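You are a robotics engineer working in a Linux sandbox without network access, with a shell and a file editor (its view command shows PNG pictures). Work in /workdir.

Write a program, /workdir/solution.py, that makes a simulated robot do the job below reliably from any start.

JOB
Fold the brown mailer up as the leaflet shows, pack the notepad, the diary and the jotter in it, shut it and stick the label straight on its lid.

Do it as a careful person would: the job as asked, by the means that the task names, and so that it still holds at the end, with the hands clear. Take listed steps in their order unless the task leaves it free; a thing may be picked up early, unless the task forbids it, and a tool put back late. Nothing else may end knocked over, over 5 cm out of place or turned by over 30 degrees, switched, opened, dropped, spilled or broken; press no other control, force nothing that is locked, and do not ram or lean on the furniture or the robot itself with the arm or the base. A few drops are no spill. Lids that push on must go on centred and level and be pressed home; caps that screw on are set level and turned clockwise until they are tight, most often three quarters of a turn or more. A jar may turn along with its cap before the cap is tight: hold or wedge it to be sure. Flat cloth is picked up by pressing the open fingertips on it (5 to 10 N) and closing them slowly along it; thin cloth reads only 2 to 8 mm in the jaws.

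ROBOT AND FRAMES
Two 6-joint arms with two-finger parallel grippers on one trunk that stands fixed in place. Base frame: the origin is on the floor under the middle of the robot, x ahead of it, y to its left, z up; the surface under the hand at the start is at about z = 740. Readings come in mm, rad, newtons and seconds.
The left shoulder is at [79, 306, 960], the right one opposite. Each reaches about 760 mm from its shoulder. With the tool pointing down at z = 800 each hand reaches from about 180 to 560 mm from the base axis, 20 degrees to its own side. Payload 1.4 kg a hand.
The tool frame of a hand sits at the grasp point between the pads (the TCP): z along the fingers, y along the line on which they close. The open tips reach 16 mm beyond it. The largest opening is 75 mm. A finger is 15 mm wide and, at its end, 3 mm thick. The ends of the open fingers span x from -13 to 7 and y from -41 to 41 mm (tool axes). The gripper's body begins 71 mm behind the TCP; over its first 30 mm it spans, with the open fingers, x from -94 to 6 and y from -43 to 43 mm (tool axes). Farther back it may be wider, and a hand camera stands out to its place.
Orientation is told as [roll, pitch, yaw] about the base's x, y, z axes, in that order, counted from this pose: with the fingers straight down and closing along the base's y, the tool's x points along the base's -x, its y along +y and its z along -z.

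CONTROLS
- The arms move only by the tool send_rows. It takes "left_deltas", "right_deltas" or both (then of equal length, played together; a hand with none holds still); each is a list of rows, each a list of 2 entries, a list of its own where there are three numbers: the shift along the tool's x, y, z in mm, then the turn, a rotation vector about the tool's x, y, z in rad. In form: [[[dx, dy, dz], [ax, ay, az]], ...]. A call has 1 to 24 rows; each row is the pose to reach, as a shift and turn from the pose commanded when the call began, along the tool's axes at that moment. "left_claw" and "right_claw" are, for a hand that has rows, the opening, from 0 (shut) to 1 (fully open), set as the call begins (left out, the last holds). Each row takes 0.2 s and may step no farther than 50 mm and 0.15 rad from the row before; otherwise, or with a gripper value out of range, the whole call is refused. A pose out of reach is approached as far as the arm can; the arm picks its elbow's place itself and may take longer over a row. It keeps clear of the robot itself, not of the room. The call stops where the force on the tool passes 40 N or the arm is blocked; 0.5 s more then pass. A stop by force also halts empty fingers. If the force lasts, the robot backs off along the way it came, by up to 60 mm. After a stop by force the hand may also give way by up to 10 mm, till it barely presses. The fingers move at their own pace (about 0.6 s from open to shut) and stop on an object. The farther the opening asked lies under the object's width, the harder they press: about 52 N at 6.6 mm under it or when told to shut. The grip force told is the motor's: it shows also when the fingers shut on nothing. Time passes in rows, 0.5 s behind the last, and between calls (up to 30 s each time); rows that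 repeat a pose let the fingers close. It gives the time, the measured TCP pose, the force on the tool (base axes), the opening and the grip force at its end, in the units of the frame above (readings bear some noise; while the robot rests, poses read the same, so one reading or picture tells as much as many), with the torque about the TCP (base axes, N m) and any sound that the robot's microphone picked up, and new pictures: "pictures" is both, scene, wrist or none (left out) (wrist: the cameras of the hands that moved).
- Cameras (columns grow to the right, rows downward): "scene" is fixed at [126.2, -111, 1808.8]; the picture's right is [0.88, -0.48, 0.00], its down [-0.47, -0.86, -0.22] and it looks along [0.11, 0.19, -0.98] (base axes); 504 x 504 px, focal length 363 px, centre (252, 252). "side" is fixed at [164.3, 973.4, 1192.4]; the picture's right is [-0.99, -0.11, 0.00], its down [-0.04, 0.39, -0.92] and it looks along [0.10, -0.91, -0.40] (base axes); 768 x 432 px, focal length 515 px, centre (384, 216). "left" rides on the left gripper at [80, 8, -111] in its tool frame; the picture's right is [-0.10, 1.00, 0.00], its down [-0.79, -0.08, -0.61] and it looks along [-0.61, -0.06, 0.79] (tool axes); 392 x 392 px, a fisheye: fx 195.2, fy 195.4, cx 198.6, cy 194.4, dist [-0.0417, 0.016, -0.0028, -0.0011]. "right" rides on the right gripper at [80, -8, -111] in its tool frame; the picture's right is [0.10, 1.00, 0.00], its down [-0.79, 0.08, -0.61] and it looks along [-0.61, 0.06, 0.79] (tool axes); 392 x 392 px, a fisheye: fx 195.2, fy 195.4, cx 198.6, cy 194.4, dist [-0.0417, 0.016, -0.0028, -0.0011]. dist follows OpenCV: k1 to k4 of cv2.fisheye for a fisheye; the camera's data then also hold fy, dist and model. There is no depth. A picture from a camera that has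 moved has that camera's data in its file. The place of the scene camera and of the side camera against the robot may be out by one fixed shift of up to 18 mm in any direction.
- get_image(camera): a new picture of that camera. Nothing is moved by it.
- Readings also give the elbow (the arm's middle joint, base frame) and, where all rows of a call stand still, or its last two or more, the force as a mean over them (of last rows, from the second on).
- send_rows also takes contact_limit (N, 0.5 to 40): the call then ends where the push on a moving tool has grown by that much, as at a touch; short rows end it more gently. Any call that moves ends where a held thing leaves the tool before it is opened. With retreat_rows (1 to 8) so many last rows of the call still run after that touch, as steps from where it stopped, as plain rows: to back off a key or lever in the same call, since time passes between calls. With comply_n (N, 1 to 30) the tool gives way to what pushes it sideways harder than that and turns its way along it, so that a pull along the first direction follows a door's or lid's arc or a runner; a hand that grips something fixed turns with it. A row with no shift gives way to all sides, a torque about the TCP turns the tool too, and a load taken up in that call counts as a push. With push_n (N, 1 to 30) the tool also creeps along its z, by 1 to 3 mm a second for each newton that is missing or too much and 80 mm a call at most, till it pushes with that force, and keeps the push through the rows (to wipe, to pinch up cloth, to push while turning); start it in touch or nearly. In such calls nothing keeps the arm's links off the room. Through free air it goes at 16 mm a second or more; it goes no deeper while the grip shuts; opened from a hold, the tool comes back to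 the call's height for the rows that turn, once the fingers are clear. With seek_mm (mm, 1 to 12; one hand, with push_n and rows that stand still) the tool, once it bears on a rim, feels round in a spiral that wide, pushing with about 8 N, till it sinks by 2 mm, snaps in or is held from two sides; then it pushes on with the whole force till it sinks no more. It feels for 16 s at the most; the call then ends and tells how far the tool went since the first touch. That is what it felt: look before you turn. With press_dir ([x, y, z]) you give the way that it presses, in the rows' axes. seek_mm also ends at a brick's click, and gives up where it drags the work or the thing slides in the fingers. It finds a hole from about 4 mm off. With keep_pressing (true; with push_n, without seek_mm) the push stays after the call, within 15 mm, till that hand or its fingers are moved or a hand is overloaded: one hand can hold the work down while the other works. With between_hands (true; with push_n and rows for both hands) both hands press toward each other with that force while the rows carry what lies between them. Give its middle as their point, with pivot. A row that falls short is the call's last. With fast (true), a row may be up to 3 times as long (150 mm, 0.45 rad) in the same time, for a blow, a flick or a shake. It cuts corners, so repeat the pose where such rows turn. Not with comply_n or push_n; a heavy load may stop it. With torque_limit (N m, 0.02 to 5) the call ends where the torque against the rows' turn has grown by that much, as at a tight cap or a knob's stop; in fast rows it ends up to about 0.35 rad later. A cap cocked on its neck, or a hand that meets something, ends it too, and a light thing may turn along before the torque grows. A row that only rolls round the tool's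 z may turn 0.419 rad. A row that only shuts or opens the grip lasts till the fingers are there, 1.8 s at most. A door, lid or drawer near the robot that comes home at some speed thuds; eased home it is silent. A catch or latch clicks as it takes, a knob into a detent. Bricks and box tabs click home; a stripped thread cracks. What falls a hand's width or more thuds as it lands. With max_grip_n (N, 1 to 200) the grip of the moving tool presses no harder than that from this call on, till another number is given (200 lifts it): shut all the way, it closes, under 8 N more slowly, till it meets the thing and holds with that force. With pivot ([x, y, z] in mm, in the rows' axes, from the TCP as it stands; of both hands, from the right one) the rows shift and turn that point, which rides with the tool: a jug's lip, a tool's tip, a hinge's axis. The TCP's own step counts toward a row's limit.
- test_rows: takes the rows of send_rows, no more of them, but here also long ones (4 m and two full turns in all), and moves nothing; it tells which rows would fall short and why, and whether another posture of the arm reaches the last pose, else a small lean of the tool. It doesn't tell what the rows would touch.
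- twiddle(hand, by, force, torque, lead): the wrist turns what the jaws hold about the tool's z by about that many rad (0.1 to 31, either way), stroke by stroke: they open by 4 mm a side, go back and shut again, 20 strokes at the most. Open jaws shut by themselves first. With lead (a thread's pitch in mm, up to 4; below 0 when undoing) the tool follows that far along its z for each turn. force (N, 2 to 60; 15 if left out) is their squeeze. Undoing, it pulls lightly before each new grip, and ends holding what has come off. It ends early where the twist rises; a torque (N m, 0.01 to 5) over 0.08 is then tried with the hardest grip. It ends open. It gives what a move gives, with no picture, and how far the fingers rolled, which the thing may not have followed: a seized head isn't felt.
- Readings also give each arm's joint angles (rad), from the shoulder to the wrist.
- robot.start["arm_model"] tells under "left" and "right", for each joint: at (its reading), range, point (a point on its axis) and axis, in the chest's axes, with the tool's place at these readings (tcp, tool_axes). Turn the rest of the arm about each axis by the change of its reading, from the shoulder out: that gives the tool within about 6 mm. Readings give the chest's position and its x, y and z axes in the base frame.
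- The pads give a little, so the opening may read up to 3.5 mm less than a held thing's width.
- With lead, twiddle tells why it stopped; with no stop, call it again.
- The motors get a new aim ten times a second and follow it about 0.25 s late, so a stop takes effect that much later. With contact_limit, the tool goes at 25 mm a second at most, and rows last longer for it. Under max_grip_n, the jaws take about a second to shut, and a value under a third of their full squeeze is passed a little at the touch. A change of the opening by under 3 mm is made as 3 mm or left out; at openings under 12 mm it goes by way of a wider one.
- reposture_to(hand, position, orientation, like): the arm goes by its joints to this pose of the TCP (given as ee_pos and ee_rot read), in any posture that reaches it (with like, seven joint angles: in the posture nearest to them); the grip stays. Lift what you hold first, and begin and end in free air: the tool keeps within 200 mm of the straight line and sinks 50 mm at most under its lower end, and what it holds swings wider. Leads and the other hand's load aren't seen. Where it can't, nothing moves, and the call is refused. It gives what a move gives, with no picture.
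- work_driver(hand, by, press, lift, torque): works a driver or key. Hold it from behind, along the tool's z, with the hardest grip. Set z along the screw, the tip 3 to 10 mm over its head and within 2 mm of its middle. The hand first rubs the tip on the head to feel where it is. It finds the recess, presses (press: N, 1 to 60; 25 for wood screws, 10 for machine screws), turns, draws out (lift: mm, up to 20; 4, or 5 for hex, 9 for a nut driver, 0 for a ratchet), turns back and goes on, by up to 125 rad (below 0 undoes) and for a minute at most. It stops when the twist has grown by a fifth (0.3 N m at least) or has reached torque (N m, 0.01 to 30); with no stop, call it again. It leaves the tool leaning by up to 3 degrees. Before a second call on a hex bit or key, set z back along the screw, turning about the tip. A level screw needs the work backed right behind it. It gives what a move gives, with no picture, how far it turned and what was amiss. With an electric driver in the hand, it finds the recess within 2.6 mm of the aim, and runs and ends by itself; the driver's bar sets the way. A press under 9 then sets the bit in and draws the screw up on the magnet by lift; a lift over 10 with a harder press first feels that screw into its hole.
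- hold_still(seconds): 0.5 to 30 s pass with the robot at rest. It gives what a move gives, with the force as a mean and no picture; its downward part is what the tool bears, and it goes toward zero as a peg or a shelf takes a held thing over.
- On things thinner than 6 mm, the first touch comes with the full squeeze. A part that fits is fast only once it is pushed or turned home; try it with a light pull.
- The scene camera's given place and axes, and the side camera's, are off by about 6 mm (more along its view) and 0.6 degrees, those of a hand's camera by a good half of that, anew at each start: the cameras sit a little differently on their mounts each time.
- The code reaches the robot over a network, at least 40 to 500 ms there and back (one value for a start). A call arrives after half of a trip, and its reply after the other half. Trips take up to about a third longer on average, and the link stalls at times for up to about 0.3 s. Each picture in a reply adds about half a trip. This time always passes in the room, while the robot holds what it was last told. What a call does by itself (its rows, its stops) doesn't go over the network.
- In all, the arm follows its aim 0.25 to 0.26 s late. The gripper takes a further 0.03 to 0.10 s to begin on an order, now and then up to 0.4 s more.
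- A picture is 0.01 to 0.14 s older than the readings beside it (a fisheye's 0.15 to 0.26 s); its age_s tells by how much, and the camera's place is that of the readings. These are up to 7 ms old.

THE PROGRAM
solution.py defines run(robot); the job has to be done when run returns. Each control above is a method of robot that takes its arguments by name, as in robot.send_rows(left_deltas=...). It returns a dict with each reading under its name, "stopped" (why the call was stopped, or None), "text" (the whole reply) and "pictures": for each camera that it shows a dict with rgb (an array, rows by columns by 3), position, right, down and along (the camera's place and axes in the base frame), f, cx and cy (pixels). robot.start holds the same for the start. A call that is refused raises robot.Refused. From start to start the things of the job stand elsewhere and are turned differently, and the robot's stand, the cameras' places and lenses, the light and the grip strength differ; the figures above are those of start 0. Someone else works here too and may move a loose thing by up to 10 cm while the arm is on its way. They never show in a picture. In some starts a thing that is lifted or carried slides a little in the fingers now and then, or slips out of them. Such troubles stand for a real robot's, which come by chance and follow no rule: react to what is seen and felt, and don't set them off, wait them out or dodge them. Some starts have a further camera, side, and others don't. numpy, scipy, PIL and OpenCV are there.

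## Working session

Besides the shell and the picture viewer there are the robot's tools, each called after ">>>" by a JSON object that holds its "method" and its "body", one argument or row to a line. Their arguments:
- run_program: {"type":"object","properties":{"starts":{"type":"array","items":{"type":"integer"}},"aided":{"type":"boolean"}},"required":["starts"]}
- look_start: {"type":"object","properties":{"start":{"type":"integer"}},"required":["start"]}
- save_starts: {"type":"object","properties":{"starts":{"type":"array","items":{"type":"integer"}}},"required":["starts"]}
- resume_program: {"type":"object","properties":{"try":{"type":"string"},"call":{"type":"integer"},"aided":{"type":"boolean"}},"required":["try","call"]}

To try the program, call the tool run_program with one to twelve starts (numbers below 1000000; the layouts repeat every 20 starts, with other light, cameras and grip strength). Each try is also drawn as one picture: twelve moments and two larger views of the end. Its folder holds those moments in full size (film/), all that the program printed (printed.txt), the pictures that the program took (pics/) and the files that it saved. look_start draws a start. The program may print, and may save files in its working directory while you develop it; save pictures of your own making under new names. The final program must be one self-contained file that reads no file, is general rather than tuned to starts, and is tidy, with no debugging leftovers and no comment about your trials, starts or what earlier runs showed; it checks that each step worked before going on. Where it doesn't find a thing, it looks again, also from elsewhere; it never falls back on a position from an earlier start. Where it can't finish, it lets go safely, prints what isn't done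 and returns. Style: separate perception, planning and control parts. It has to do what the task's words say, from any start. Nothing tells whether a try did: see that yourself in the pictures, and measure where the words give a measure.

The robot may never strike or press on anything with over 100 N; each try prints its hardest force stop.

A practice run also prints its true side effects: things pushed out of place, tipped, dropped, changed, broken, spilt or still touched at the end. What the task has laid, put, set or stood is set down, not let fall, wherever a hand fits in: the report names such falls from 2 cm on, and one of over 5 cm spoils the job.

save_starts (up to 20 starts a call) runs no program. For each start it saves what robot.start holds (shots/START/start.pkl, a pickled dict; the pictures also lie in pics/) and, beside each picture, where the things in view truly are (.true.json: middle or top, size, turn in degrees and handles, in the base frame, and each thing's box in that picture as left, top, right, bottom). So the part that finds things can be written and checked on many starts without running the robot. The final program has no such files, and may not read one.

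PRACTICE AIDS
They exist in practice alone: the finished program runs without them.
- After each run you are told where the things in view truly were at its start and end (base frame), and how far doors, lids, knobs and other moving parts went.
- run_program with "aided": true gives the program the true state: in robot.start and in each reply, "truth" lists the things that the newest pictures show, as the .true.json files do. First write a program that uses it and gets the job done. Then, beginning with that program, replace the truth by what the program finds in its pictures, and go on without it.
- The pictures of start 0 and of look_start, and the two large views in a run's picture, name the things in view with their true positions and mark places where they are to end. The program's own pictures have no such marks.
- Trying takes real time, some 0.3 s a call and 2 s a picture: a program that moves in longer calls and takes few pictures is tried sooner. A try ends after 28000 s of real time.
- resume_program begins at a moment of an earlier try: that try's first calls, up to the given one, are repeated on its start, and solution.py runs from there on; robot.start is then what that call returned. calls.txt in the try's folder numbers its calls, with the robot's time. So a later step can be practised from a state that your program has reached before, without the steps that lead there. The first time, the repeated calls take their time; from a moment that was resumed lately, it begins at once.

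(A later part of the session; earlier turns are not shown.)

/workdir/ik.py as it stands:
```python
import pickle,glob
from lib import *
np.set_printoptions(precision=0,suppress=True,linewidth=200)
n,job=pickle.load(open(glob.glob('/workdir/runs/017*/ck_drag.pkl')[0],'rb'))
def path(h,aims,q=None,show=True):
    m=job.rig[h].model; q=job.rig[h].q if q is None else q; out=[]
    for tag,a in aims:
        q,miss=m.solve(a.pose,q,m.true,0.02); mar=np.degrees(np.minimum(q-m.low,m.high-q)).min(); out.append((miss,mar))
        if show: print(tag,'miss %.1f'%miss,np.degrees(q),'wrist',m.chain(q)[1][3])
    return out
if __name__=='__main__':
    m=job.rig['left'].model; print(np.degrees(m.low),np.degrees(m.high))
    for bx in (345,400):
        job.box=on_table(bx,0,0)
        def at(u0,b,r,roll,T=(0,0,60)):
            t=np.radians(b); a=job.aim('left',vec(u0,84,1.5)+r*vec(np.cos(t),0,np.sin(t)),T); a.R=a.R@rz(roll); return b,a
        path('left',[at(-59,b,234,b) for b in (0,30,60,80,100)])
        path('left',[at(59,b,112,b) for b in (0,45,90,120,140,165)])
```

```bash
cd /workdir && cat src/a_geometry.py src/b_arm.py src/e_control.py
```

```text
"""Fold a roll-end mailer, pack three books into it, shut it and label it.

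Lengths are in mm and angles in degrees unless a name says otherwise.  The
mailer's frame has its origin under the middle of the floor panel, u toward
the lid, v to the left and z up.
"""
import re

import cv2
import numpy as np
from scipy import ndimage
from scipy.optimize import least_squares
from scipy.spatial.transform import Rotation

# =============================================================================
# Geometry
# =============================================================================

TABLE_Z = 740.0
HANDS = ("left", "right")
SIDE = {"left": 1, "right": -1}
OTHER = {"left": "right", "right": "left"}
TOOL_DOWN = np.diag([-1.0, 1.0, -1.0])


def vec(*a):
    return np.array(a, float)


def unit(v):
    return np.asarray(v, float) / np.linalg.norm(v)


def rot(w):
    """Rotation matrix of a rotation vector (rad)."""
    x, y, z = w
    angle = (x * x + y * y + z * z) ** 0.5
    if angle < 1e-12:
        return np.eye(3)
    k = np.array([[0, -z, y], [z, 0, -x], [-y, x, 0]]) / angle
    return np.eye(3) + np.sin(angle) * k + (1 - np.cos(angle)) * (k @ k)


def rotvec(matrix):
    return Rotation.from_matrix(matrix).as_rotvec()


def rx(deg):
    return rot((np.radians(deg), 0, 0))


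def ry(deg):
    return rot((0, np.radians(deg), 0))


def rz(deg):
    return rot((0, 0, np.radians(deg)))


def wrap(deg, period=360.0):
    return (deg + period / 2) % period - period / 2


class Pose:
    """A rigid motion: a rotation R, then a shift p."""

    def __init__(self, p=(0, 0, 0), R=None):
        self.p = np.array(p, float)
        self.R = np.eye(3) if R is None else R

    def __matmul__(self, other):
        return Pose(self.p + self.R @ other.p, self.R @ other.R)

    def __call__(self, points):
        return np.asarray(points, float) @ self.R.T + self.p

    def inv(self):
        return Pose(-self.R.T @ self.p, self.R.T)

    def shifted(self, d):
        return Pose(self.p + d, self.R)

    def toward(self, other, share):
        turn = rotvec(self.R.T @ other.R)
        return Pose(self.p + share * (other.p - self.p), self.R @ rot(share * turn))

    def gap(self, other):
        """Distance (mm) and angle (rad) to another pose."""
        return np.linalg.norm(other.p - self.p), np.linalg.norm(rotvec(self.R.T @ other.R))

    @property
    def yaw(self):
        return np.degrees(np.arctan2(self.R[1, 0], self.R[0, 0]))


def on_table(x, y, yaw):
    return Pose((x, y, TABLE_Z), rz(yaw))


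# ---- The die-cut blank ------------------------------------------------------

CARD = 3.0


def arc(u, v, radius, start, end, n=6):
    return [(u + radius * np.cos(a), v + radius * np.sin(a)) for a in np.radians(np.linspace(start, end, n))]


def both_sides(half):
    return half + [(u, -v) for u, v in reversed(half)]


def die_cut():
    """name -> (parent, a point of its crease, the crease's axis, outline), parents first."""
    panels = {
        "floor": (None, None, None, both_sides([(-59, 108.2), (59, 108.2)])),
        "front": ("floor", (-59, 0), (0, 1),
                  both_sides([(-106.5, 0.01), (-107.8, 5), (-111.5, 8.7), (-116.5, 10), (-116.5, 105), (-59, 105)])),
        "back": ("floor", (59, 0), (0, -1), both_sides([(59, 105), (117, 105)])),
        "lid": ("back", (117, 0), (0, -1), both_sides([(117, 97.5), (231, 97.5)])),
        "tuck": ("lid", (231, 0), (0, -1), both_sides([(231, 92.5)] + arc(263.5, 72.5, 20, 90, 0))),
    }
    ear = [(61.5, 105), (61.5, 155), (65, 159.5), (100, 159.5), (114, 135), (115, 105)]
    flaps = {
        "front ear": ("front", 105, [(-u, v) for u, v in ear]),
        "back ear": ("back", 105, ear),
        "outer": ("floor", 108.2, [(-59, 108.2), (-59, 166.3), (59, 166.3), (59, 108.2)]),
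        "top": ("outer", 166.3, [(-56, 166.3), (-56, 173.2), (56, 173.2), (56, 166.3)]),
        "inner": ("top", 173.2, [(-56, 173.2), (-53, 228.5), (53, 228.5), (56, 173.2)]),
        "wing": ("lid", 97.5, [(119.5, 97.5), (125, 113), (135, 126), (150, 137), (169, 146), (207.5, 146),
                               (225, 97.5)]),
    }
    for hand, s in SIDE.items():
        for name, (parent, v, outline) in flaps.items():
            parent = f"{hand} {parent}" if parent in flaps else parent
            panels[f"{hand} {name}"] = (parent, (0, s * v), (s, 0), [(a, s * b) for a, b in outline])
    return panels


PANELS = die_cut()
CREASES = [name for name in PANELS if name != "floor"]


def panel_poses(folds):
    """Where each panel's flat coordinates go, in the mailer's frame, at these crease angles."""
    poses = {}
    for name, (parent, point, axis, _) in PANELS.items():
        if parent is None:
            poses[name] = Pose()
            continue
        R = rot(np.radians(folds.get(name, 0.0)) * vec(*axis, 0))
        pivot = vec(*point, CARD / 2)
        poses[name] = poses[parent] @ Pose(pivot - R @ pivot, R)
    return poses


def outline_samples(outline, spacing):
    """Points along a polygon, with the outward normal at each."""
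    corners = np.array(outline, float)
    following = np.roll(corners, -1, 0)
    sense = np.sign(np.sum(corners[:, 0] * following[:, 1] - corners[:, 1] * following[:, 0]))
    points, normals = [], []
    for a, b in zip(corners, following):
        length = np.linalg.norm(b - a)
        count = int(round(length / spacing))
        for i in range(count):
            points.append(a + (b - a) * (i + 0.5) / count)
            normals.append(sense * vec(b[1] - a[1], a[0] - b[0]) / length)
    return np.array(points), np.array(normals)


# =============================================================================
# The arm's model
# =============================================================================

JOINTS = [0, 1, 3, 4, 5, 6]                                  # the third listed joint is a dummy
STIFFNESS = vec(80, 80, 80, 12, 12, 12)                      # N m / rad
FRICTION = np.radians([0.26, 0.75, 0.55, 0.42, 0.44, 0.40])  # how far a moving joint trails its aim
TIP = vec(2, 0, 16)                                          # the shut fingertips in the tool's frame
FULL_OPENING = 75.0


def camera_mount(hand):
    s = SIDE[hand]
    axes = np.column_stack([(-0.097 * s, 0.9953, 0), (-0.7875, -0.0767 * s, -0.6115), (-0.6086, -0.0595 * s, 0.7913)])
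    return Pose((80.3, 7.9 * s, -111.3), Rotation.from_matrix(axes).as_matrix())


def nudge(x):
    """A small rigid motion from three shifts and three turns."""
    return Pose(x[:3], rot(np.radians(x[3:6])))


class ArmModel:
    """Kinematics of one arm, as its motors tell it and, after calibration, as it truly is.

    errors: joint offsets (6), camera mount (6), arm base (6), sag under gravity (5).
    """

    ERROR_MEAN = np.r_[np.zeros(16), -0.8, 0, 0.05, 0.04, 0.25, 0.5, 0.4]
    ERROR_SIGMA = np.r_[[1.5] * 6, [3.0] * 3, [0.4] * 3, [4.0] * 3, 1.0, 1.5, 0.5, 0.03, 0.05, 0.15, 0.4, 0.3]

    def __init__(self, start, hand):
        model = start["arm_model"][hand]
        chest = Pose(start["chest position"], np.array(start["chest axes"], float).T)
        self.at = np.array(model["at"])[JOINTS]
        self.low, self.high = np.array(model["range"])[JOINTS].T
        self.points = chest(np.array(model["point"])[JOINTS])
        self.axes = np.array([unit(a) for a in np.array(model["axis"])[JOINTS]]) @ chest.R.T
        self.home = chest @ Pose(model["tcp"], Rotation.from_matrix(np.array(model["tool_axes"]).T).as_matrix())
        self.mount = camera_mount(hand)
        self.errors = self.ERROR_MEAN.copy()

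    def chain(self, q):
        """The tool's pose, and a point on and the direction of each joint's axis."""
        R, shift = np.eye(3), np.zeros(3)
        points, axes = np.empty((6, 3)), np.empty((6, 3))
        for i in range(6):
            points[i], axes[i] = R @ self.points[i] + shift, R @ self.axes[i]
            R = R @ rot(self.axes[i] * (q[i] - self.at[i]))
            shift = points[i] - R @ self.points[i]
        return Pose(shift, R) @ self.home, points, axes

    def told(self, q):
        return self.chain(q)[0]

    def gravity_torque(self, q):
        tool, points, axes = self.chain(q)
        centres = np.array([points[0], (points[1] + points[2]) / 2, (points[2] + points[3]) / 2,
                            points[4], points[5], tool((-40, 0, -85))])
        weights = np.triu(np.ones((6, 6))) * vec(0, 1.3, 1.0, 0.45, 0.4, 0.7) * 9.81e-3
        lever = weights @ centres - weights.sum(1)[:, None] * points
        return lever[:, 0] * axes[:, 1] - lever[:, 1] * axes[:, 0]

    def true(self, q, errors=None, torque=None):
        e = self.errors if errors is None else errors
        torque = self.gravity_torque(q) if torque is None else torque
        sag = np.r_[0, e[18:22] * torque[1:5], e[22] * np.tanh(torque[5] / 0.05)]
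        base = Pose(self.points[0]) @ nudge(e[12:18]) @ Pose(-self.points[0])
        return base @ self.told(q + np.radians(e[:6] + sag))

    def camera(self, q, errors=None, torque=None):
        e = self.errors if errors is None else errors
        return self.true(q, e, torque) @ self.mount @ nudge(e[6:12])

    def solve(self, target, seed, forward=None, margin=0.0):
        """Joint angles that bring the tool to a pose, and what is left over (mm)."""
        q = np.array(seed, float)
        for _ in range(40):
            tool, points, axes = self.chain(q)
            now = forward(q) if forward else tool
            miss = np.r_[target.p - now.p, 200 * rotvec(target.R @ now.R.T)]
            if np.linalg.norm(miss) < 0.05:
                break
            J = np.hstack([np.cross(axes, tool.p - points), 200 * axes]).T
            step = J.T @ np.linalg.solve(J @ J.T + 25 * np.eye(6), miss)
            q = np.clip(q + step * min(1.0, 0.4 / np.abs(step).max()), self.low + margin, self.high - margin)
        return q, np.linalg.norm(miss)

    def give(self, q, aim):
        """How far the soft joints must be aimed beyond q to exert the aim's force and torque."""
        tool, points, axes = self.chain(q)
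        return (np.cross(axes, tool(aim.point) - points) @ aim.force + axes @ aim.torque) * 1e-3 / STIFFNESS


def hand_axes(yaw=0.0, forward=0.0, left=0.0):
    """The tool turned by yaw about the vertical, its fingers then swung forward and to the left."""
    swing = np.radians(vec(left, -forward, 0))
    return rot(swing) @ rz(yaw) @ TOOL_DOWN


class Aim:
    """Where a point of the tool shall be, how the tool is turned, and what force it shall exert there."""

    torque = np.zeros(3)

    def __init__(self, place, R, force=(0, 0, 0), point=TIP, torque=(0, 0, 0)):
        self.place, self.R = np.array(place, float), R
        self.force, self.point, self.torque = (np.array(a, float) for a in (force, point, torque))

    @property
    def pose(self):
        return Pose(self.place - self.R @ self.point, self.R)

    def toward(self, other, share):
        here = Pose(self.pose(other.point), self.R).toward(Pose(other.place, other.R), share)
        return Aim(here.p, here.R, self.force + share * (other.force - self.force), other.point,
                   self.torque + share * (other.torque - self.torque))

    def shifted(self, d, force=None):
        return Aim(self.place + d, self.R, self.force if force is None else force, self.point)


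# =============================================================================
# Control
# =============================================================================

class Failed(Exception):
    """A step did not work."""


class Blocked(Failed):
    """A move was stopped or fell short."""


class Arm:
    """One arm's state: what was read last, what is aimed at and what was commanded for it."""

    def __init__(self, start, hand):
        self.hand = hand
        self.model = ArmModel(start, hand)
        self.q = self.model.at.copy()
        self.read(start)
        self.restart()

    def read(self, reply):
        h = self.hand
        R = Rotation.from_euler("xyz", reply[f"{h}_ee_rot"]).as_matrix() @ TOOL_DOWN
        self.reading = Pose(reply[f"{h}_ee_pos"], R)
        self.q = self.model.solve(self.reading, np.array(reply[f"{h}_joint angles"])[JOINTS])[0]
        self.width = reply[f"{h}_width"]
        self.force = np.array(reply[f"{h}_ft_force"], float)

    def restart(self):
        """Take the arm's present place as its aim and its command."""
        self.command = self.reading
        self.aim_q, self.slack = self.q.copy(), np.zeros(6)
        self.aim = Aim(self.tip(), self.pose.R)

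    @property
    def pose(self):
        return self.model.true(self.q)

    def tip(self, point=TIP):
        return self.pose(point)

    def commands(self, aims):
        """For each aim: the joints it needs, the lead against their friction, and the pose to command."""
        q, slack, out = self.aim_q, self.slack, []
        for aim in aims:
            new, miss = self.model.solve(aim.pose, q, self.model.true, margin=0.02)
            if miss > 3:
                raise Blocked(f"the {self.hand} hand cannot reach {aim.place.round()}")
            slack = np.clip(slack + (new - q) / np.radians(0.2), -1, 1)
            q = new
            joints = q + FRICTION * slack + self.model.give(q, aim)
            out.append((aim, q, slack, self.model.told(np.clip(joints, self.model.low, self.model.high))))
        return out


class Rig:
    """Both arms, moved by true poses and forces."""

    ROW_TIME, ROW_SHIFT, ROW_TURN, ROWS = 0.2, 48.0, 0.145, 24

    def __init__(self, robot):
        self.robot = robot
        self.arms = {hand: Arm(robot.start, hand) for hand in HANDS}
        self.cameras = set(robot.start["pictures"])
        self.heard = ""

    def __getitem__(self, hand):
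        return self.arms[hand]

    def picture(self, camera):
        return Picture(camera, self.robot.get_image(camera=camera)["pictures"][camera])

    def move(self, paths, speed=200.0, claws=None, rest=0, **options):
        """Run the hands together through their lists of aims; claws are openings in mm."""
        paths = {h: p if isinstance(p, list) else [p] for h, p in paths.items()}
        rows = self._rows(paths, speed)
        plan = {h: self[h].commands(aims + aims[-1:] * rest) for h, aims in rows.items()}
        self._send(plan, claws or {}, options)

    def grip(self, hand, opening, rows=3, **options):
        arm = self[hand]
        self._send({hand: [(arm.aim, arm.aim_q, arm.slack, arm.command)] * rows}, {hand: opening}, options)

    def settle(self, hands, tolerance=1.0, tries=3):
        """Work off what friction has left between hands in free air and their aims."""
        for attempt in range(tries):
            plan = {}
            for arm in (self[h] for h in hands):
                if np.linalg.norm(arm.tip(arm.aim.point) - arm.aim.place) < tolerance:
                    continue
                left = arm.aim_q - arm.q
                ahead = arm.model.solve(arm.command, arm.q)[0] - arm.q
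                lead = np.where(np.sign(ahead) == np.sign(left), np.abs(ahead), 0.9 * FRICTION)
                lead = np.clip(lead, 0.7 * FRICTION, 2.0 * FRICTION) * np.sign(left)
                lead = np.where(np.abs(left) > np.radians(0.07), lead, 0.0)
                plan[arm.hand] = [(arm.aim, arm.aim_q, np.clip(lead / FRICTION, -1, 1),
                                   arm.model.told(arm.aim_q + lead))] * 2
            if not plan:
                return
            self._send(plan, {}, {})

    def _rows(self, paths, speed):
        rows = {h: [] for h in paths}
        now = {h: self[h].aim for h in paths}
        for leg in range(max(map(len, paths.values()))):
            goals = {h: path[min(leg, len(path) - 1)] for h, path in paths.items()}
            count = 1
            for h, goal in goals.items():
                shift, turn = Pose(now[h].pose(goal.point), now[h].R).gap(Pose(goal.place, goal.R))
                count = max(count, shift / min(speed * self.ROW_TIME, 40.0), turn / 0.12,
                            np.linalg.norm(goal.force - now[h].force) / 3.0)
            count = int(np.ceil(count))
            for h, goal in goals.items():
                rows[h] += [now[h].toward(goal, (i + 1) / count) for i in range(count)]
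            now = goals
        return rows

    def _split_long_rows(self, plan):
        last = {h: self[h].command for h in plan}
        out = {h: [] for h in plan}
        for row in zip(*plan.values()):
            row = dict(zip(plan, row))
            gaps = np.array([last[h].gap(row[h][3]) for h in plan])
            count = max(1, int(np.ceil((gaps / (self.ROW_SHIFT, self.ROW_TURN)).max())))
            for h in plan:
                out[h] += [row[h][:3] + (last[h].toward(row[h][3], (i + 1) / count),) for i in range(count)]
                last[h] = row[h][3]
        return out

    def _send(self, plan, claws, options):
        plan = self._split_long_rows(plan)
        self.heard = ""
        for first in range(0, len(next(iter(plan.values()))), self.ROWS):
            call = dict(options)
            for h, rows in plan.items():
                steps = [self[h].command.inv() @ row[3] for row in rows[first:first + self.ROWS]]
                call[f"{h}_deltas"] = [[s.p.tolist(), rotvec(s.R).tolist()] for s in steps]
                if h in claws:
                    call[f"{h}_claw"] = float(np.clip(claws[h] / FULL_OPENING, 0, 1))
            reply = self.robot.send_rows(**call)
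            self.heard += reply["text"]
            for arm in self.arms.values():
                arm.read(reply)
            if reply["stopped"] or "out of reach" in reply["text"]:
                for h in plan:
                    self[h].restart()
                raise Blocked(reply["stopped"] or re.search(r".*out of reach.*", reply["text"]).group())
            for h, rows in plan.items():
                arm = self[h]
                arm.aim, arm.aim_q, arm.slack, arm.command = rows[first:first + self.ROWS][-1]
```

```bash
cd /workdir && cat src/g_job.py
```

```text
# =============================================================================
# The job
# =============================================================================

OUTER_PAD = TIP + (0, FULL_OPENING / 2, 0)


class Job:
    def __init__(self, robot):
        self.rig = Rig(robot)
        self.calibration = None
        self.box = None
        self.folds = {}

    def aim(self, hand, place, turn=(0, 0, 0), force=(0, 0, 0), point=TIP, torque=(0, 0, 0), frame=None):
        """An aim in the mailer's frame, told for the left hand and mirrored for the right.

        turn: the yaw, then how far the fingers swing forward and inward.
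        """
        s = SIDE[hand]
        mirror = vec(1, s, 1)
        frame = frame or self.box
        return Aim(frame(mirror * place), frame.R @ hand_axes(s * turn[0], turn[1], -s * turn[2]),
                   self.box.R @ (mirror * force), mirror * point, self.box.R @ (s * mirror * torque))

    def here(self, hand):
        arm = self.rig[hand]
        return self.box.inv()(arm.tip(arm.aim.point)) * (1, SIDE[hand], 1)

    def survey(self):
        rig = self.rig
        self.box = on_table(340, 0, 0)
        rig.move({h: self.aim(h, (-20, 340, 200)) for h in HANDS})
        blank = find_blank([rig.picture(c) for c in ("scene", "left", "right")])
        self.calibration = Calibration({h: rig[h].model for h in HANDS}, blank)
        for camera in rig.cameras - set(HANDS):
            self.calibration.add(rig.picture(camera))
        self.box = on_table(340, 0.6 * blank.p[1], 0)
        for view in (((0, 150, 130), (0, 0, 0)), ((-20, 130, 110), (-70, 0, 35)), ((70, 130, 110), (-25, 25, 20)),
                     ((10, 130, 100), (30, 0, 40)), ((-30, 190, 110), (-50, -10, 5)), ((30, 100, 100), (0, 10, 15))):
            rig.move({h: self.aim(h, *view) for h in HANDS}, rest=1, claws=dict.fromkeys(HANDS, 0))
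            for hand in HANDS:
                self.calibration.add(rig.picture(hand))
        self.box = self.calibration.mailer
        for view in (((20, 110, 25), (-45, 15, 25)), ((0, 90, 20), (0, 0, 10))):
            rig.move({h: self.aim(h, *view) for h in HANDS}, rest=1)
            for hand in HANDS:
                self.calibration.add(rig.picture(hand))
        self.box = self.calibration.mailer

    def touch(self, spots):
        """Set fingertips down gently; spots maps a hand to (place, turn, point)."""
        for rise, speed in ((9, 100), (-3, 15)):
            self.rig.move({h: self.aim(h, vec(*place) + (0, 0, rise), turn, point=point)
                           for h, (place, turn, point) in spots.items()}, speed=speed, rest=int(rise < 0))

    def press(self, hands, newtons):
        rig = self.rig
        rig.move({h: Aim(rig[h].tip(rig[h].aim.point), rig[h].aim.R, (0, 0, -newtons), rig[h].aim.point)
                  for h in hands})

    def lift_off(self, hands, rise=30):
        aims = {h: self.rig[h].aim for h in hands}
        self.rig.move({h: [a.shifted(0, (0, 0, 0)), a.shifted((0, 0, rise), (0, 0, 0))] for h, a in aims.items()})

    def drag(self, goal):
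        rig = self.rig
        self.touch({h: ((0, 90, CARD), (0, 0, 10), TIP) for h in HANDS})
        self.press(HANDS, 6)
        paths = {}
        for h in HANDS:
            aim = rig[h].aim
            local = self.box.inv()(aim.place)
            places = [self.box.toward(goal, s)(local) for s in np.linspace(0, 1, 6)]
            paths[h] = [Aim(b, aim.R, aim.force + 2.0 * unit(b - a)) for a, b in zip(places, places[1:])]
        rig.move(paths, speed=60, rest=1)
        self.lift_off(HANDS, 60)
        self.box = goal

    def relocate(self, cameras):
        pictures = [self.rig.picture(c) for c in cameras]
        poses = [self.calibration.camera(p) for p in pictures]
        box = self.box
        state = lambda x: (poses, box @ Pose((x[0], x[1], 0), rz(x[2])), self.folds)
        x, _, matched, drawn = fit_edges(pictures, state, (15, 15, 6), [24, 16, 10, 6, 3, 2, 2])
        self.box = state(x)[1]
        return matched, drawn

    def hold(self, hand, place, turn, newtons=24):
        self.touch({hand: (place, turn, TIP)})
        self.press([hand], newtons)

    def braced(self, hand, aims, share=0.8):
        """The working hand's aims, and the other hand's, which holds the blank against them."""
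        holder = self.rig[OTHER[hand]].aim
        return {hand: aims,
                OTHER[hand]: [holder.shifted(0, (*(-share * a.force[:2]), holder.force[2])) for a in aims]}

    def pry(self, hand, edge, out, radius, turn, point, preload, resist, angle):
        """Lift a flap off the table by the friction of one fingertip pushed against its edge."""
        rig, edge, out, up = self.rig, vec(*edge), vec(*out), vec(0, 0, 1)
        self.touch({hand: (edge + 6 * out, turn, point)})
        start = self.here(hand)
        start += out * ((edge - start) @ out - 2)
        rig.move(self.braced(hand, [self.aim(hand, start, turn, -f * out - 3.5 * up, point) for f in (5, 5, preload)]),
                 speed=10, rest=1)
        crease = self.here(hand) - radius * out
        aims = []
        for rise in np.r_[0, 0, np.cumsum(np.minimum(np.linspace(0.8, 5, 40), 3.0))]:
            a = min(rise / radius, np.radians(angle))
            radial, tangent = np.cos(a) * out + np.sin(a) * up, np.cos(a) * up - np.sin(a) * out
            aims.append(self.aim(hand, crease + radius * radial, turn,
                                 -preload * radial + resist * min(rise / 6, 1) * tangent, point))
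            if a >= np.radians(angle):
                break
        rig.move(self.braced(hand, aims))
        slipped = (self.here(hand) - crease) @ radial < radius - 8
        rig.move(self.braced(hand, [aims[-1].shifted(0, (0, 0, 0)),
                                    self.aim(hand, crease + (radius + 18) * radial, turn, point=point)]), speed=100)
        return not slipped

    def tipped(self, tilt):
        """The mailer's pose when its floor is raised by tilt about the back crease."""
        return self.box @ Pose((59, 0, 0), ry(tilt)) @ Pose((-59, 0, 0))

    def wall(self, name, angle=None, tilt=0.0):
        """The frame in which the front or back wall, at this crease angle, stands upright."""
        angle = self.folds[name] if angle is None else angle
        return self.tipped(tilt) @ panel_poses({name: angle})[name] @ panel_poses({name: 90})[name].inv()

    def on_lid(self, hand, angle, radius, v, turn, moment=0.0, inward=0.0, gap=1.5, point=TIP):
        """A fingertip on the lid's outer face while the back wall stands at this angle."""
        radial, tangent = ry(-angle)[:, 0], ry(-angle)[:, 2]
        return self.aim(hand, vec(59, v, CARD / 2) + radius * radial - gap * tangent, turn,
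                        moment / radius * tangent - inward * radial, point)

    def raise_back_wall(self, hand):
        rig, holder = self.rig, OTHER[hand]
        flat, held = (0, 0, 60), (-90, 25, 25)
        rig.move({hand: self.aim(hand, (185, 165, 40), flat, point=OUTER_PAD),
                  holder: self.aim(holder, (-42, 0, 50), held)}, claws={hand: FULL_OPENING, holder: 0})
        self.hold(holder, (-42, 0, CARD), held, 22)
        rig.move({hand: [self.aim(hand, place, flat, point=OUTER_PAD) for place in ((185, 160, 6), (185, 135, 5))]},
                 speed=50)
        rig.move(self.braced(hand, [self.aim(hand, (185, v, 5), flat, force, OUTER_PAD) for v, force in (
            (115, (0, -2, 1)), (98, (0, -2.5, 1.5)), (82, (0, -2.5, 1.5)))]), speed=30, rest=1)
        sweep = []
        for angle, radius, moment, v in ((8, 125, 250, 82), (15, 123, 400, 82), (30, 120, 420, 82), (45, 118, 420, 82),
                                         (60, 116, 420, 82), (75, 116, 420, 82), (90, 116, 400, 82), (107, 116, 380, 82),
                                         (90, 120, 200, 82), (70, 124, 50, 82), (50, 128, 0, 82), (42, 128, 0, 175)):
            sweep.append(self.on_lid(hand, angle, radius, v, flat, moment, point=OUTER_PAD))
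            sweep[-1].R = sweep[-1].R @ rz(SIDE[hand] * min(angle, 90))
        rig.move(self.braced(hand, sweep), speed=100, rest=1)

    def overfold_back_wall(self, hand):
        rig, holder = self.rig, OTHER[hand]
        self.lift_off([holder], 30)
        rig.move({hand: self.on_lid(hand, 33, 95, 180, (0, 0, 65)),
                  holder: [self.aim(holder, (-45, 150, 50), (-45, 15, 15)), self.aim(holder, (-10, 202, 40))]},
                 claws={hand: 0, holder: 45})
        self.hold(holder, (-10, 202, CARD), (0, 0, 0), 22)
        sweep = [self.on_lid(hand, angle, 88, 72, (np.interp(angle, (70, 170), (0, -60)), 0,
                                                   np.interp(angle, (70, 170), (65, 35))), moment, inward, gap=4)
                 for angle, moment, inward in ((33, 0, 0), (50, 50, 0), (70, 150, 1), (85, 250, 1.5), (100, 330, 2),
                                               (115, 380, 2), (130, 420, 2), (143, 480, 1.5))]
        rig.move(self.braced(hand, sweep), speed=100, rest=1)
        self.note("over")
        back = [a.shifted(0, 0.4 * a.force) for a in sweep[-2:3:-1]] + [a.shifted(0, (0, 0, 0)) for a in sweep[3:1:-1]]
        rig.move(self.braced(hand, back + [back[-1].shifted(self.box.R @ (0, 100 * SIDE[hand], 10))]))
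        self.note("back")

    def tip_back(self, hand):
        rig, turn = self.rig, (-90, 25, 35)
        self.lift_off([OTHER[hand]], 60)
        rig.move({hand: [self.aim(hand, (60, 200, 160), (-45, 10, 45)), self.aim(hand, (0, 170, 175), turn),
                         self.aim(hand, (10, 60, 175), turn)],
                  OTHER[hand]: self.aim(OTHER[hand], (-50, 260, 170), (-90, 20, 15))})
        rig.move({hand: [self.on_lid(hand, angle, 175, 60, turn, gap=-4) for angle in (85, 68, 50, 35, 22)]},
                 speed=120, rest=1)

    def raise_front_wall(self, hand, goal):
        rig, other, turn, grip = self.rig, OTHER[hand], (-90, 0, 20), (-59, 60, 34)
        self.locate()
        tilt = self.tilt
        rig.move({hand: self.aim(hand, (-59, 70, 85), turn, frame=self.wall("front", 0, tilt))}, claws={hand: 45})
        rig.move({hand: self.aim(hand, grip, turn, frame=self.wall("front", 0, tilt))}, speed=80, rest=1)
        rig.grip(hand, 0, 8, max_grip_n=30)
        self.note("pinched")
        aim = rig[other].aim
        rig.move({other: [aim.shifted(self.box.R @ (0, 60 * SIDE[other], 40)),
                          self.aim(other, (60, 250, 150), (-60, 10, 40))]})
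        steps = [(tilt * (1 - share), 100 * share) for share in (0.2, 0.5, 0.8, 1.0)]
        rig.move({hand: [self.aim(hand, grip, turn, (0, 0, -7), frame=self.wall("front", angle, rise))
                         for rise, angle in steps]}, speed=80, rest=1)
        self.note("folded")
        self.locate()
        start, aims = self.box, []
        grip = self.here(hand)
        for share in (0, 0.5, 1):
            self.box = start.toward(goal, share)
            aims.append(self.aim(hand, (-59, grip[1], grip[2] + 2), turn))
        rig.move({hand: aims + [self.aim(hand, (-59, grip[1], grip[2]), turn, (0, 0, -3))]}, speed=80, rest=1)
        self.locate()

    def on_front_wall(self, hand, angle, force=(0, 0, 0), rise=0.0):
        return self.aim(hand, (-59, 72, 34 + rise), (-90, 0, 42), force, frame=self.wall("front", angle))

    def overfold_front_wall(self, hand):
        self.rig.move({hand: [self.on_front_wall(hand, angle, (0, 0, -8)) for angle in (90, 105, 123)]}, rest=1)
        self.note("over")
        self.rig.move({hand: [self.on_front_wall(hand, angle, (0, 0, -8)) for angle in (105, 90)]}, rest=1)

    def take_front_wall(self, hand):
        rig, other = self.rig, OTHER[hand]
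        above = self.on_front_wall(hand, 90, rise=50)
        rig.move({hand: [self.aim(hand, (-30, 130, 120), (0, 0, 35)), above]}, claws={hand: 30})
        rig.move({hand: self.on_front_wall(hand, 90)}, speed=80, rest=1)
        rig.grip(hand, 0, 7, max_grip_n=35)
        rig.move({hand: self.on_front_wall(hand, 90, (0, 0, -8)), other: rig[other].aim.shifted(0, (0, 0, 0))},
                 claws={other: 30}, rest=4)
        rig.move({other: [self.on_front_wall(other, 90, rise=50), self.aim(other, (-30, 130, 120), (0, 0, 35))]})

    def on_ear(self, hand, name, angle, push=0.0):
        """A fingertip on the outer face of the ear of the front or back wall."""
        s, t = (1 if name == "back" else -1), np.radians(angle)
        radial, tangent = vec(-s * np.sin(t), np.cos(t), 0), vec(-s * np.cos(t), -np.sin(t), 0)
        lean = self.box.inv() @ self.wall(name)
        gap = np.interp(angle, (0, 90, 150), (5, 2, 5))
        return self.aim(hand, lean(vec(59 * s, 105, 32) + 39 * radial - gap * tangent), (75, 0, 38),
                        push * lean.R @ tangent)

    def fold_ear(self, hand, name):
        rig, outward = self.rig, self.box.R @ (0, SIDE[hand], 0)
        sweep = [self.on_ear(hand, name, *step) for step in (
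            (0, 0), (20, 0.7), (45, 1), (70, 1.2), (95, 1.3), (120, 1.3), (140, 1.3), (156, 1.3))]
        start = sweep[0].shifted(self.box.R @ (20 if name == "back" else -14, 0, 0))
        beside = start.shifted(36 * outward + (0, 0, 10))
        rig.move({hand: [beside.shifted(10 * outward + (0, 0, 50)), beside, start]}, claws={hand: 0})
        rig.move({hand: sweep}, speed=100, rest=1)
        self.note("ear")
        back = [a.shifted(0, (0, 0, 0)) for a in sweep[-2:3:-1]]
        rig.move({hand: back + [back[-1].shifted(70 * outward + (0, 0, 50))]})

    def lay_on_back(self, hand, goal):
        """Roll the mailer over its back crease until the lid lies on the table, and drag it to the goal."""
        rig = self.rig
        grip = self.here(hand)

        def held(tilt, angle, rise=0.0, force=(0, 0, 0)):
            return self.aim(hand, (-59, grip[1], grip[2] + rise), (-90, 0, 42), force, frame=self.wall("front", angle, tilt))

        rig.move({hand: [held(tilt, angle) for tilt, angle in ((0, 90), (15, 72), (35, 60), (58, 52))]}, speed=100)
        start, aims = self.box, []
        for share in (0.5, 1.0):
            self.box = start.toward(goal, share)
            aims.append(held(58, 52).shifted((0, 0, 4)))
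        rig.move({hand: aims + [held(58, 52)]}, speed=100, rest=1)
        self.note("laid")
        rig.grip(hand, 30, 4)
        rig.move({hand: [held(58, 52, 50), held(58, 52, 50).shifted(self.box.R @ (30, 90 * SIDE[hand], 0))]})

    @property
    def lying(self):
        """The frame of the mailer on its back: its origin is on the table under the upright floor."""
        return self.box @ Pose((59 + CARD / 2, 0, 0))

    def square_up(self, hand):
        """Push the floor upright and the front wall level, and keep pressing on it."""
        rig, anchor, turn = self.rig, OTHER[hand], (-90, 10, 35)

        def on_top(tilt, angle, gap=0.0, force=(0, 0, 0)):
            place = self.box.inv()(self.wall("front", angle, tilt)((-62 - gap, 0, 38))) + (0, 45, CARD / 2)
            return self.aim(hand, place, turn, force)

        first = on_top(self.tilt, self.folds["front"], 18)
        rig.move({anchor: self.aim(anchor, (175, 125, 50), (0, 10, 20)), hand: [first.shifted((0, 0, 40)), first]},
                 claws={hand: 0, anchor: 0})
        self.hold(anchor, (175, 125, CARD), (0, 10, 20), 14)
        self.note("anchored")
        rig.move({hand: [on_top(self.tilt, self.folds["front"], 0), on_top(70, 72, 0, (1, 0, -2)),
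                         on_top(80, 82, 0, (1, 0, -4)), on_top(90, 91, 0, (0, 0, -9))]}, speed=60, rest=1)
        self.note("square")
        self.press([hand], 22)
        self.lift_off([anchor], 60)
        self.note("pressed")

    def swing_side(self, hand):
        """Swing the side flap of the lying mailer forward."""
        rig, lying = self.rig, self.lying

        def behind(angle, turn, moment, gap=4.0):
            radial, tangent = rz(-angle)[:, 1], rz(-angle)[:, 0]
            return self.aim(hand, vec(0, 108.2, 80) + 100 * radial - gap * tangent, turn, moment / 100 * tangent,
                            frame=lying)

        first = behind(0, (70, 20, 0), 0, 20)
        rig.move({hand: [self.aim(hand, (60, 230, 170), (30, 10, 10), frame=lying), first.shifted((0, 0, 80)), first]})
        rig.move(self.braced(hand, [behind(*step) for step in (
            (0, (70, 20, 0), 0), (15, (65, 18, 5), 150), (35, (52, 15, 10), 200), (60, (30, 5, 18), 220),
            (88, (5, -5, 22), 250))]), speed=100, rest=1)
        self.note("swung")

    def on_flap(self, hand, crease, angle, radius, u, turn, moment=0.0, gap=4.0, point=TIP):
        """A fingertip on the outer face of the side flap as it swings about a crease (v, z)."""
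        radial, tangent = rx(angle)[:, 1], rx(angle)[:, 2]
        return self.aim(hand, vec(u, *crease) + radius * radial - gap * tangent, turn, moment / radius * tangent, point)

    def raise_side(self, hand):
        rig, holder, low = self.rig, OTHER[hand], (0, 0, 48)
        held = rig[holder].aim
        rig.move({hand: [self.aim(hand, (-25, 250, 50), low), self.aim(hand, (-25, 246, 8), low)],
                  holder: held.shifted((0, 0, 24), (0, 0, 0))}, speed=100, rest=1)
        self.note("lifted")
        rig.move({hand: self.aim(hand, (-25, 212, 7), low)}, speed=60, rest=1)
        rig.move({holder: held}, speed=60, rest=1)
        self.note("under")
        sweep = [self.on_flap(hand, (108.2, 1.5), angle, radius, u, turn, moment) for angle, radius, u, turn, moment in (
            (15, 104, -22, low, 150), (35, 102, -18, low, 200), (60, 100, -12, (0, 10, 42), 220),
            (88, 100, -8, (0, 20, 28), 250))]
        rig.move(self.braced(hand, sweep), speed=100, rest=1)
        self.note("raised")

    def note(self, tag):
        pass
```

View /workdir/start0/pics/000_scene.png

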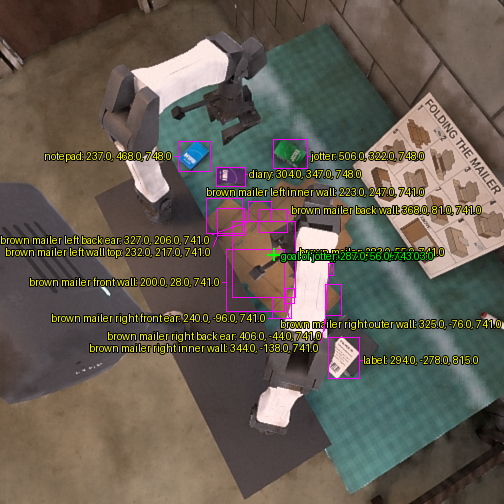

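```bash
cd /workdir && cat runs/045*/log.txt; ls runs/045*/pics | head -50; cat clr.py; cat mont.py; cat tl.py
```

```text
resumed at 161 off 0.5
  TRUE[163] loc [314.4  58.8  61.6] ypr [ 7.9 91.3  0.3] back=91 front=92 Lbe=90 Lfe=90 Li=68 Lo=90 Lt=69 Lw=6 Rfe=87 Ro=-8 | ~Rbe=73
     box [254.6  50.8] 7.9 tilt 91.3
 [164] w32 l [98.9 93.9 41.5] e[ 8.4 -2.1  3.5] r2 F[ 7.8 -1.1  2. ] w33 | r [ 84.5 -56.4 116.4] e[ 7.2 -5.3 -3.6] r2 F[-1.9  1.9 18.2] w0
  TRUE[166] w32 [311.   58.2  61.2] ypr [ 9.2 90.6  0.2] back=91 front=91 Lbe=90 Lfe=90 Li=71 Lo=89 Lt=70 Lw=6 Rfe=87 Ro=-9 | ~Rbe=73
 [167] w20 l [97.6 99.7 41.8] e[ 9.1 -1.3  3.8] r2 F[ 8.2 -2.3  3. ] w19 | r [ 83.6 -56.7 116.3] e[ 6.4 -5.6 -3.7] r2 F[-3.   1.  18.6] w0
  TRUE[169] w20 [310.4  57.8  60.9] ypr [ 9.4 90.5  0.1] back=90 front=92 Lbe=90 Lfe=90 Li=92 Lo=90 Lt=69 Lw=6 Rfe=87 Ro=-9 | ~Rbe=73
 [170] w0 l [ 96.8 104.3  41.9] e[ 8.3 -0.7  3.9] r2 F[ 7.5 -2.8  1.7] w9 | r [ 83.4 -56.7 116.3] e[ 6.1 -5.6 -3.8] r2 F[-3.3  2.6 19. ] w0
  TRUE[172] w0 [310.2  57.7  60.8] ypr [ 9.6 90.1  0.1] back=90 front=92 Lbe=90 Lfe=90 Li=111 Lo=90 Lt=69 Lw=6 Rfe=87 Ro=-8 | ~Rbe=73
 [173] full l [ 96.8 104.3  41.9] e[ 8.3 -0.7  3.9] r2 F[ 7.6 -2.3  2.7] w9 | r [ 83.4 -56.7 116.4] e[ 6.1 -5.6 -3.7] r2 F[-3.   2.6 19. ] w0
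  TRUE[175] full [310.2  57.7  60.8] ypr [ 9.6 90.1  0.1] back=90 front=92 Lbe=90 Lfe=90 Li=111 Lo=90 Lt=69 Lw=6 Rfe=87 Ro=-8 | ~Rbe=73
CK squeezed 175
 [176] open l [ 95.9 103.1  42.1] e[ 7.4 -1.9  4.1] r2 F[ 5.8 -2.1  3. ] w30 | r [ 83.3 -56.8 116.4] e[ 6.  -5.7 -3.7] r2 F[-2.   2.7 18.6] w0
  TRUE[178] open [309.5  57.2  60.9] ypr [10.  90.4  0.1] back=90 front=92 Lbe=90 Lfe=90 Li=95 Lo=88 Lt=61 Lw=6 Rfe=87 Ro=-4 | ~Rbe=73
 [179] away l [197.8  61.3  87.8] e[-2.7  1.3 -2.2] r0 F[ 0.3 -0.   0.5] w30 | r [ 84.1 -57.1 116.4] e[ 6.9 -6.  -3.7] r2 F[-1.7  2.7 17.6] w0
  TRUE[181] away [309.8  57.1  61.2] ypr [10.  90.8  0.2] front=92 Lfe=90 Li=72 Lo=88 Lt=52 Lw=3 Rbe=73 Rfe=87 Ro=-4 | ~back=91 Lbe=90
202_left.json
202_left.png
203_side.json
203_side.png
204_scene.json
204_scene.png
206_side.json
206_side.png
207_left.json
207_left.png
209_side.json
209_side.png
210_left.json
210_left.png
212_side.json
212_side.png
213_left.json
213_left.png
215_side.json
215_side.png
216_left.json
216_left.png
218_side.json
218_side.png
219_left.json
219_left.png
222_side.json
222_side.png
223_left.json
223_left.png
p162_loc_side.png
p162_side.pkl
p163_loc_scene.png
p163_scene.pkl
p165_side.pkl
p165_w32_side.png
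p166_left.pkl
p166_w32_left.png
p168_side.pkl
p168_w20_side.png
p169_left.pkl
p169_w20_left.png
p171_side.pkl
p171_w0_side.png
p172_left.pkl
p172_w0_left.png
p174_full_side.png
p174_side.pkl
p175_full_left.png
p175_left.pkl
"""offline clearance + reach check"""
from ik import job
from lib import *
np.set_printoptions(precision=0,suppress=True,linewidth=200)
OUT=[(5,16),(-9,16),(-20,0),(-40,-20),(-65,-40),(-94,-55),(-94,-71),(5,-71)]
def grid(poly,step):
    p=np.array(poly,np.float32); e=outline_samples(poly,step)[0]
    g=[(a,b) for a in np.arange(p[:,0].min(),p[:,0].max(),step*2) for b in np.arange(p[:,1].min(),p[:,1].max(),step*2) if cv2.pointPolygonTest(p,(float(a),float(b)),False)>0]
    return np.vstack([e,p]+([g] if g else []))
FG=grid(OUT,3)
def cyl(a,b,r):
    a,b=np.array(a,float),np.array(b,float); d=unit(b-a); e=unit(np.cross(d,(.3,.5,.81))); f=np.cross(d,e)
    return np.array([a+(b-a)*s+r*(np.cos(t)*e+np.sin(t)*f) for s in np.linspace(0,1,max(2,int(np.linalg.norm(b-a)/8))) for t in np.linspace(0,6.28,20)])
def boxp(x,y,z): return np.array([(a,b,c) for a in np.linspace(*x,12) for b in np.linspace(*y,10) for c in np.linspace(*z,3)])
def parts(h,q,w):
    m=job.rig[h].model; T=m.true(q); t0,pts,ax=m.chain(q); C=T@t0.inv(); o={}
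    th=np.interp(FG[:,1],(-71,-62,16),(6,25,3))
    for n,s in (('f+',1),('f-',-1)):
        P=np.vstack([np.c_[FG[:,0],s*(w/2+k*th),FG[:,1]] for k in (0,.5,1)]); o[n]=T(P[P[:,2]<4]); o['tip'+n[1]]=T(P[P[:,2]>=4])
    o['plate']=T(boxp((-94,6),(-43,43),(-88,-71))); o['motor']=T(cyl((-46,0,-88),(-46,0,-190),29))
    o['cam']=T(np.vstack([boxp((68,103),(-18+8*SIDE[h],18+8*SIDE[h]),(-136,-100)),cyl((0,0,-105),(80,0,-120),10)]))
    c=T((-46,0,-164)); a=C.R@ax[4]*SIDE[h]
    o['j5']=cyl(c,c+100*a,28); o['fore']=cyl(C(pts[3]),C(pts[2]),32)
    return o
PG={n:grid(p[3],2.5) for n,p in PANELS.items()}
from scipy.spatial import cKDTree
def world(box,folds):
    P=panel_poses(folds); return {n:cKDTree((box@P[n])(np.c_[g,np.full(len(g),1.5)])) for n,g in PG.items()}
def ab(n): return n if ' ' not in n else n[0].upper()+''.join(w[0] for w in n.split()[1:])
Q={}
def check(tag,h,aim,w=0,folds={},lim=10,other=None,box=None):
    m=job.rig[h].model; q,miss=m.solve(aim.pose,Q.get(h,job.rig[h].q),m.true,.02)
    if miss>3:
        q2,m2=m.solve(aim.pose,job.rig[h].q,m.true,.02)
        if m2<miss: q,miss=q2,m2
    Q[h]=q; mar=np.degrees(np.minimum(q-m.low,m.high-q)); o=parts(h,q,w); W=world(box or job.box,folds); out=[]
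    for n,P in o.items():
        if not n.startswith('tip'):
            d={k:t.query(P,distance_upper_bound=40)[0].min()-1.5 for k,t in W.items()}
            out+=[f'{n}/{ab(k)}:{v:.0f}' for k,v in d.items() if v<lim]
            if P[:,2].min()-740<lim-4: out.append(f'{n}/table:{P[:,2].min()-740:.0f}')
        e=np.linalg.norm(np.maximum(np.c_[P[:,0]-165,P[:,2]-860,800-P[:,2]],0),axis=1).min()
        if e<25: out.append(f'{n}/PLATE:{e:.0f}')
    if other is not None:
        d=cKDTree(np.vstack(list(other.values()))).query(np.vstack(list(o.values())))[0].min()
        if d<60: out.append(f'OTHER:{d:.0f}')
    print(tag,h[0],'MISS %.0f'%miss if miss>1 else '',f'J{mar.argmin()+1}:{mar.min():.0f}',' '.join(out))
    return o
import sys,cv2,glob,os,numpy as np
# mont.py run cols height item[:x0,y0,x1,y1] ...   item = glob in runs/<run>*/pics (or a path); writes v/a.png
run,cols,H=sys.argv[1],int(sys.argv[2]),int(sys.argv[3]); ims=[]
if os.path.exists('/workdir/v/a.png'): os.remove('/workdir/v/a.png')
for a in sys.argv[4:]:
    f,*c=a.split(':')
    for f in sorted(glob.glob(f) if '/' in f else glob.glob(f'/workdir/runs/{run}*/pics/{f}.png')):
        im=cv2.imread(f)
        if c: x0,y0,x1,y1=map(int,c[0].split(',')); im=im[y0:y1,x0:x1]
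        im=(255*(im/255.)**.8).astype(np.uint8)
        im=cv2.resize(im,(int(im.shape[1]*H/im.shape[0]),H),interpolation=cv2.INTER_CUBIC if H>im.shape[0] else cv2.INTER_AREA)
        cv2.putText(im,f.split('/')[-1][:-4],(3,14),0,.5,(0,255,255),1); ims.append(im)
rows=[np.hstack(ims[i:i+cols]) for i in range(0,len(ims),cols)]; W=max(r.shape[1] for r in rows)
cv2.imwrite('/workdir/v/a.png',np.vstack([np.pad(r,((0,0),(0,W-r.shape[1]),(0,0))) for r in rows]))
import json,glob,pickle,numpy as np,cv2
def truth(s):
    T={}
    for f in glob.glob(f'/workdir/shots/{s}/pics/*.true.json'):
        for t in json.load(open(f))['things']: T[t['name']]=t
    return T
def start(s): return pickle.load(open(f'/workdir/shots/{s}/start.pkl','rb'))
def proj(c,P):
    P=np.asarray(P,float)-np.array(c['position'])
    x,y,z=P@np.array(c['right']),P@np.array(c['down']),P@np.array(c['along'])
    if c.get('model')=='fisheye':
        r=np.hypot(x,y)+1e-9; th=np.arctan2(r,z); k=c['dist']; t2=th*th
        d=th*(1+t2*(k[0]+t2*(k[1]+t2*(k[2]+t2*k[3]))))
        return np.stack([c['cx']+c['f']*d*x/r,c['cy']+c['fy']*d*y/r],-1)
    return np.stack([c['cx']+c['f']*x/z,c['cy']+c['f']*y/z],-1)
def rect(c,ctr,a,ur,vr,z,k=2):
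    u=np.arange(ur[1],ur[0],-1/k); v=np.arange(vr[1],vr[0],-1/k)
    V,U=np.meshgrid(v,u)
    P=np.stack([ctr[0]+U*np.cos(a)-V*np.sin(a),ctr[1]+U*np.sin(a)+V*np.cos(a),0*U+z],-1)
    p=proj(c,P).astype(np.float32)
    return cv2.remap(c['rgb'],p[...,0]-.5,p[...,1]-.5,cv2.INTER_CUBIC)
def save(n,im): cv2.imwrite('/workdir/v/'+n+'.png',im[...,::-1])
def mpose(T):
    import lib
    m=T['brown mailer']; a=m['yaw']+90
    P=lib.panel_poses({}); 
    H={'left inner wall':(0,222.4),'right inner wall':(0,-222.4),'left front ear':(-82.7,152),'right front ear':(-82.7,-152),'left back ear':(82.7,152),'right back ear':(82.7,-152)}
    A=[(0,0)]; B=[m['centre'][:2]]
    for n,h in H.items():
        if 'brown mailer '+n in T: A.append(h); B.append(T['brown mailer '+n]['handles'][0][:2])
    A=np.array(A,float);B=np.array(B,float)
    if len(A)>2:
        a0=A-A.mean(0); b0=B-B.mean(0); a=np.degrees(np.arctan2((a0[:,0]*b0[:,1]-a0[:,1]*b0[:,0]).sum(),(a0*b0).sum()))
    c=B.mean(0)-lib.rz(a)[:2,:2]@A.mean(0)
    return lib.on_table(*c,a)
def overlay(pic,cam,pose,folds,k=2,all=False):
    import lib
    im=cv2.resize(pic.rgb,None,fx=k,fy=k,interpolation=cv2.INTER_CUBIC)
    px=pic.project(lib.SHAPE.edges(pose,folds)[0][:,1],cam) if all else lib.silhouette(pic,cam,pose,folds)[2]
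    for p in px:
        if np.abs(p).max()<3000: cv2.circle(im,tuple(np.round((p+.5)*k-.5).astype(int).tolist()),1,(255,0,255),-1)
    return im
```

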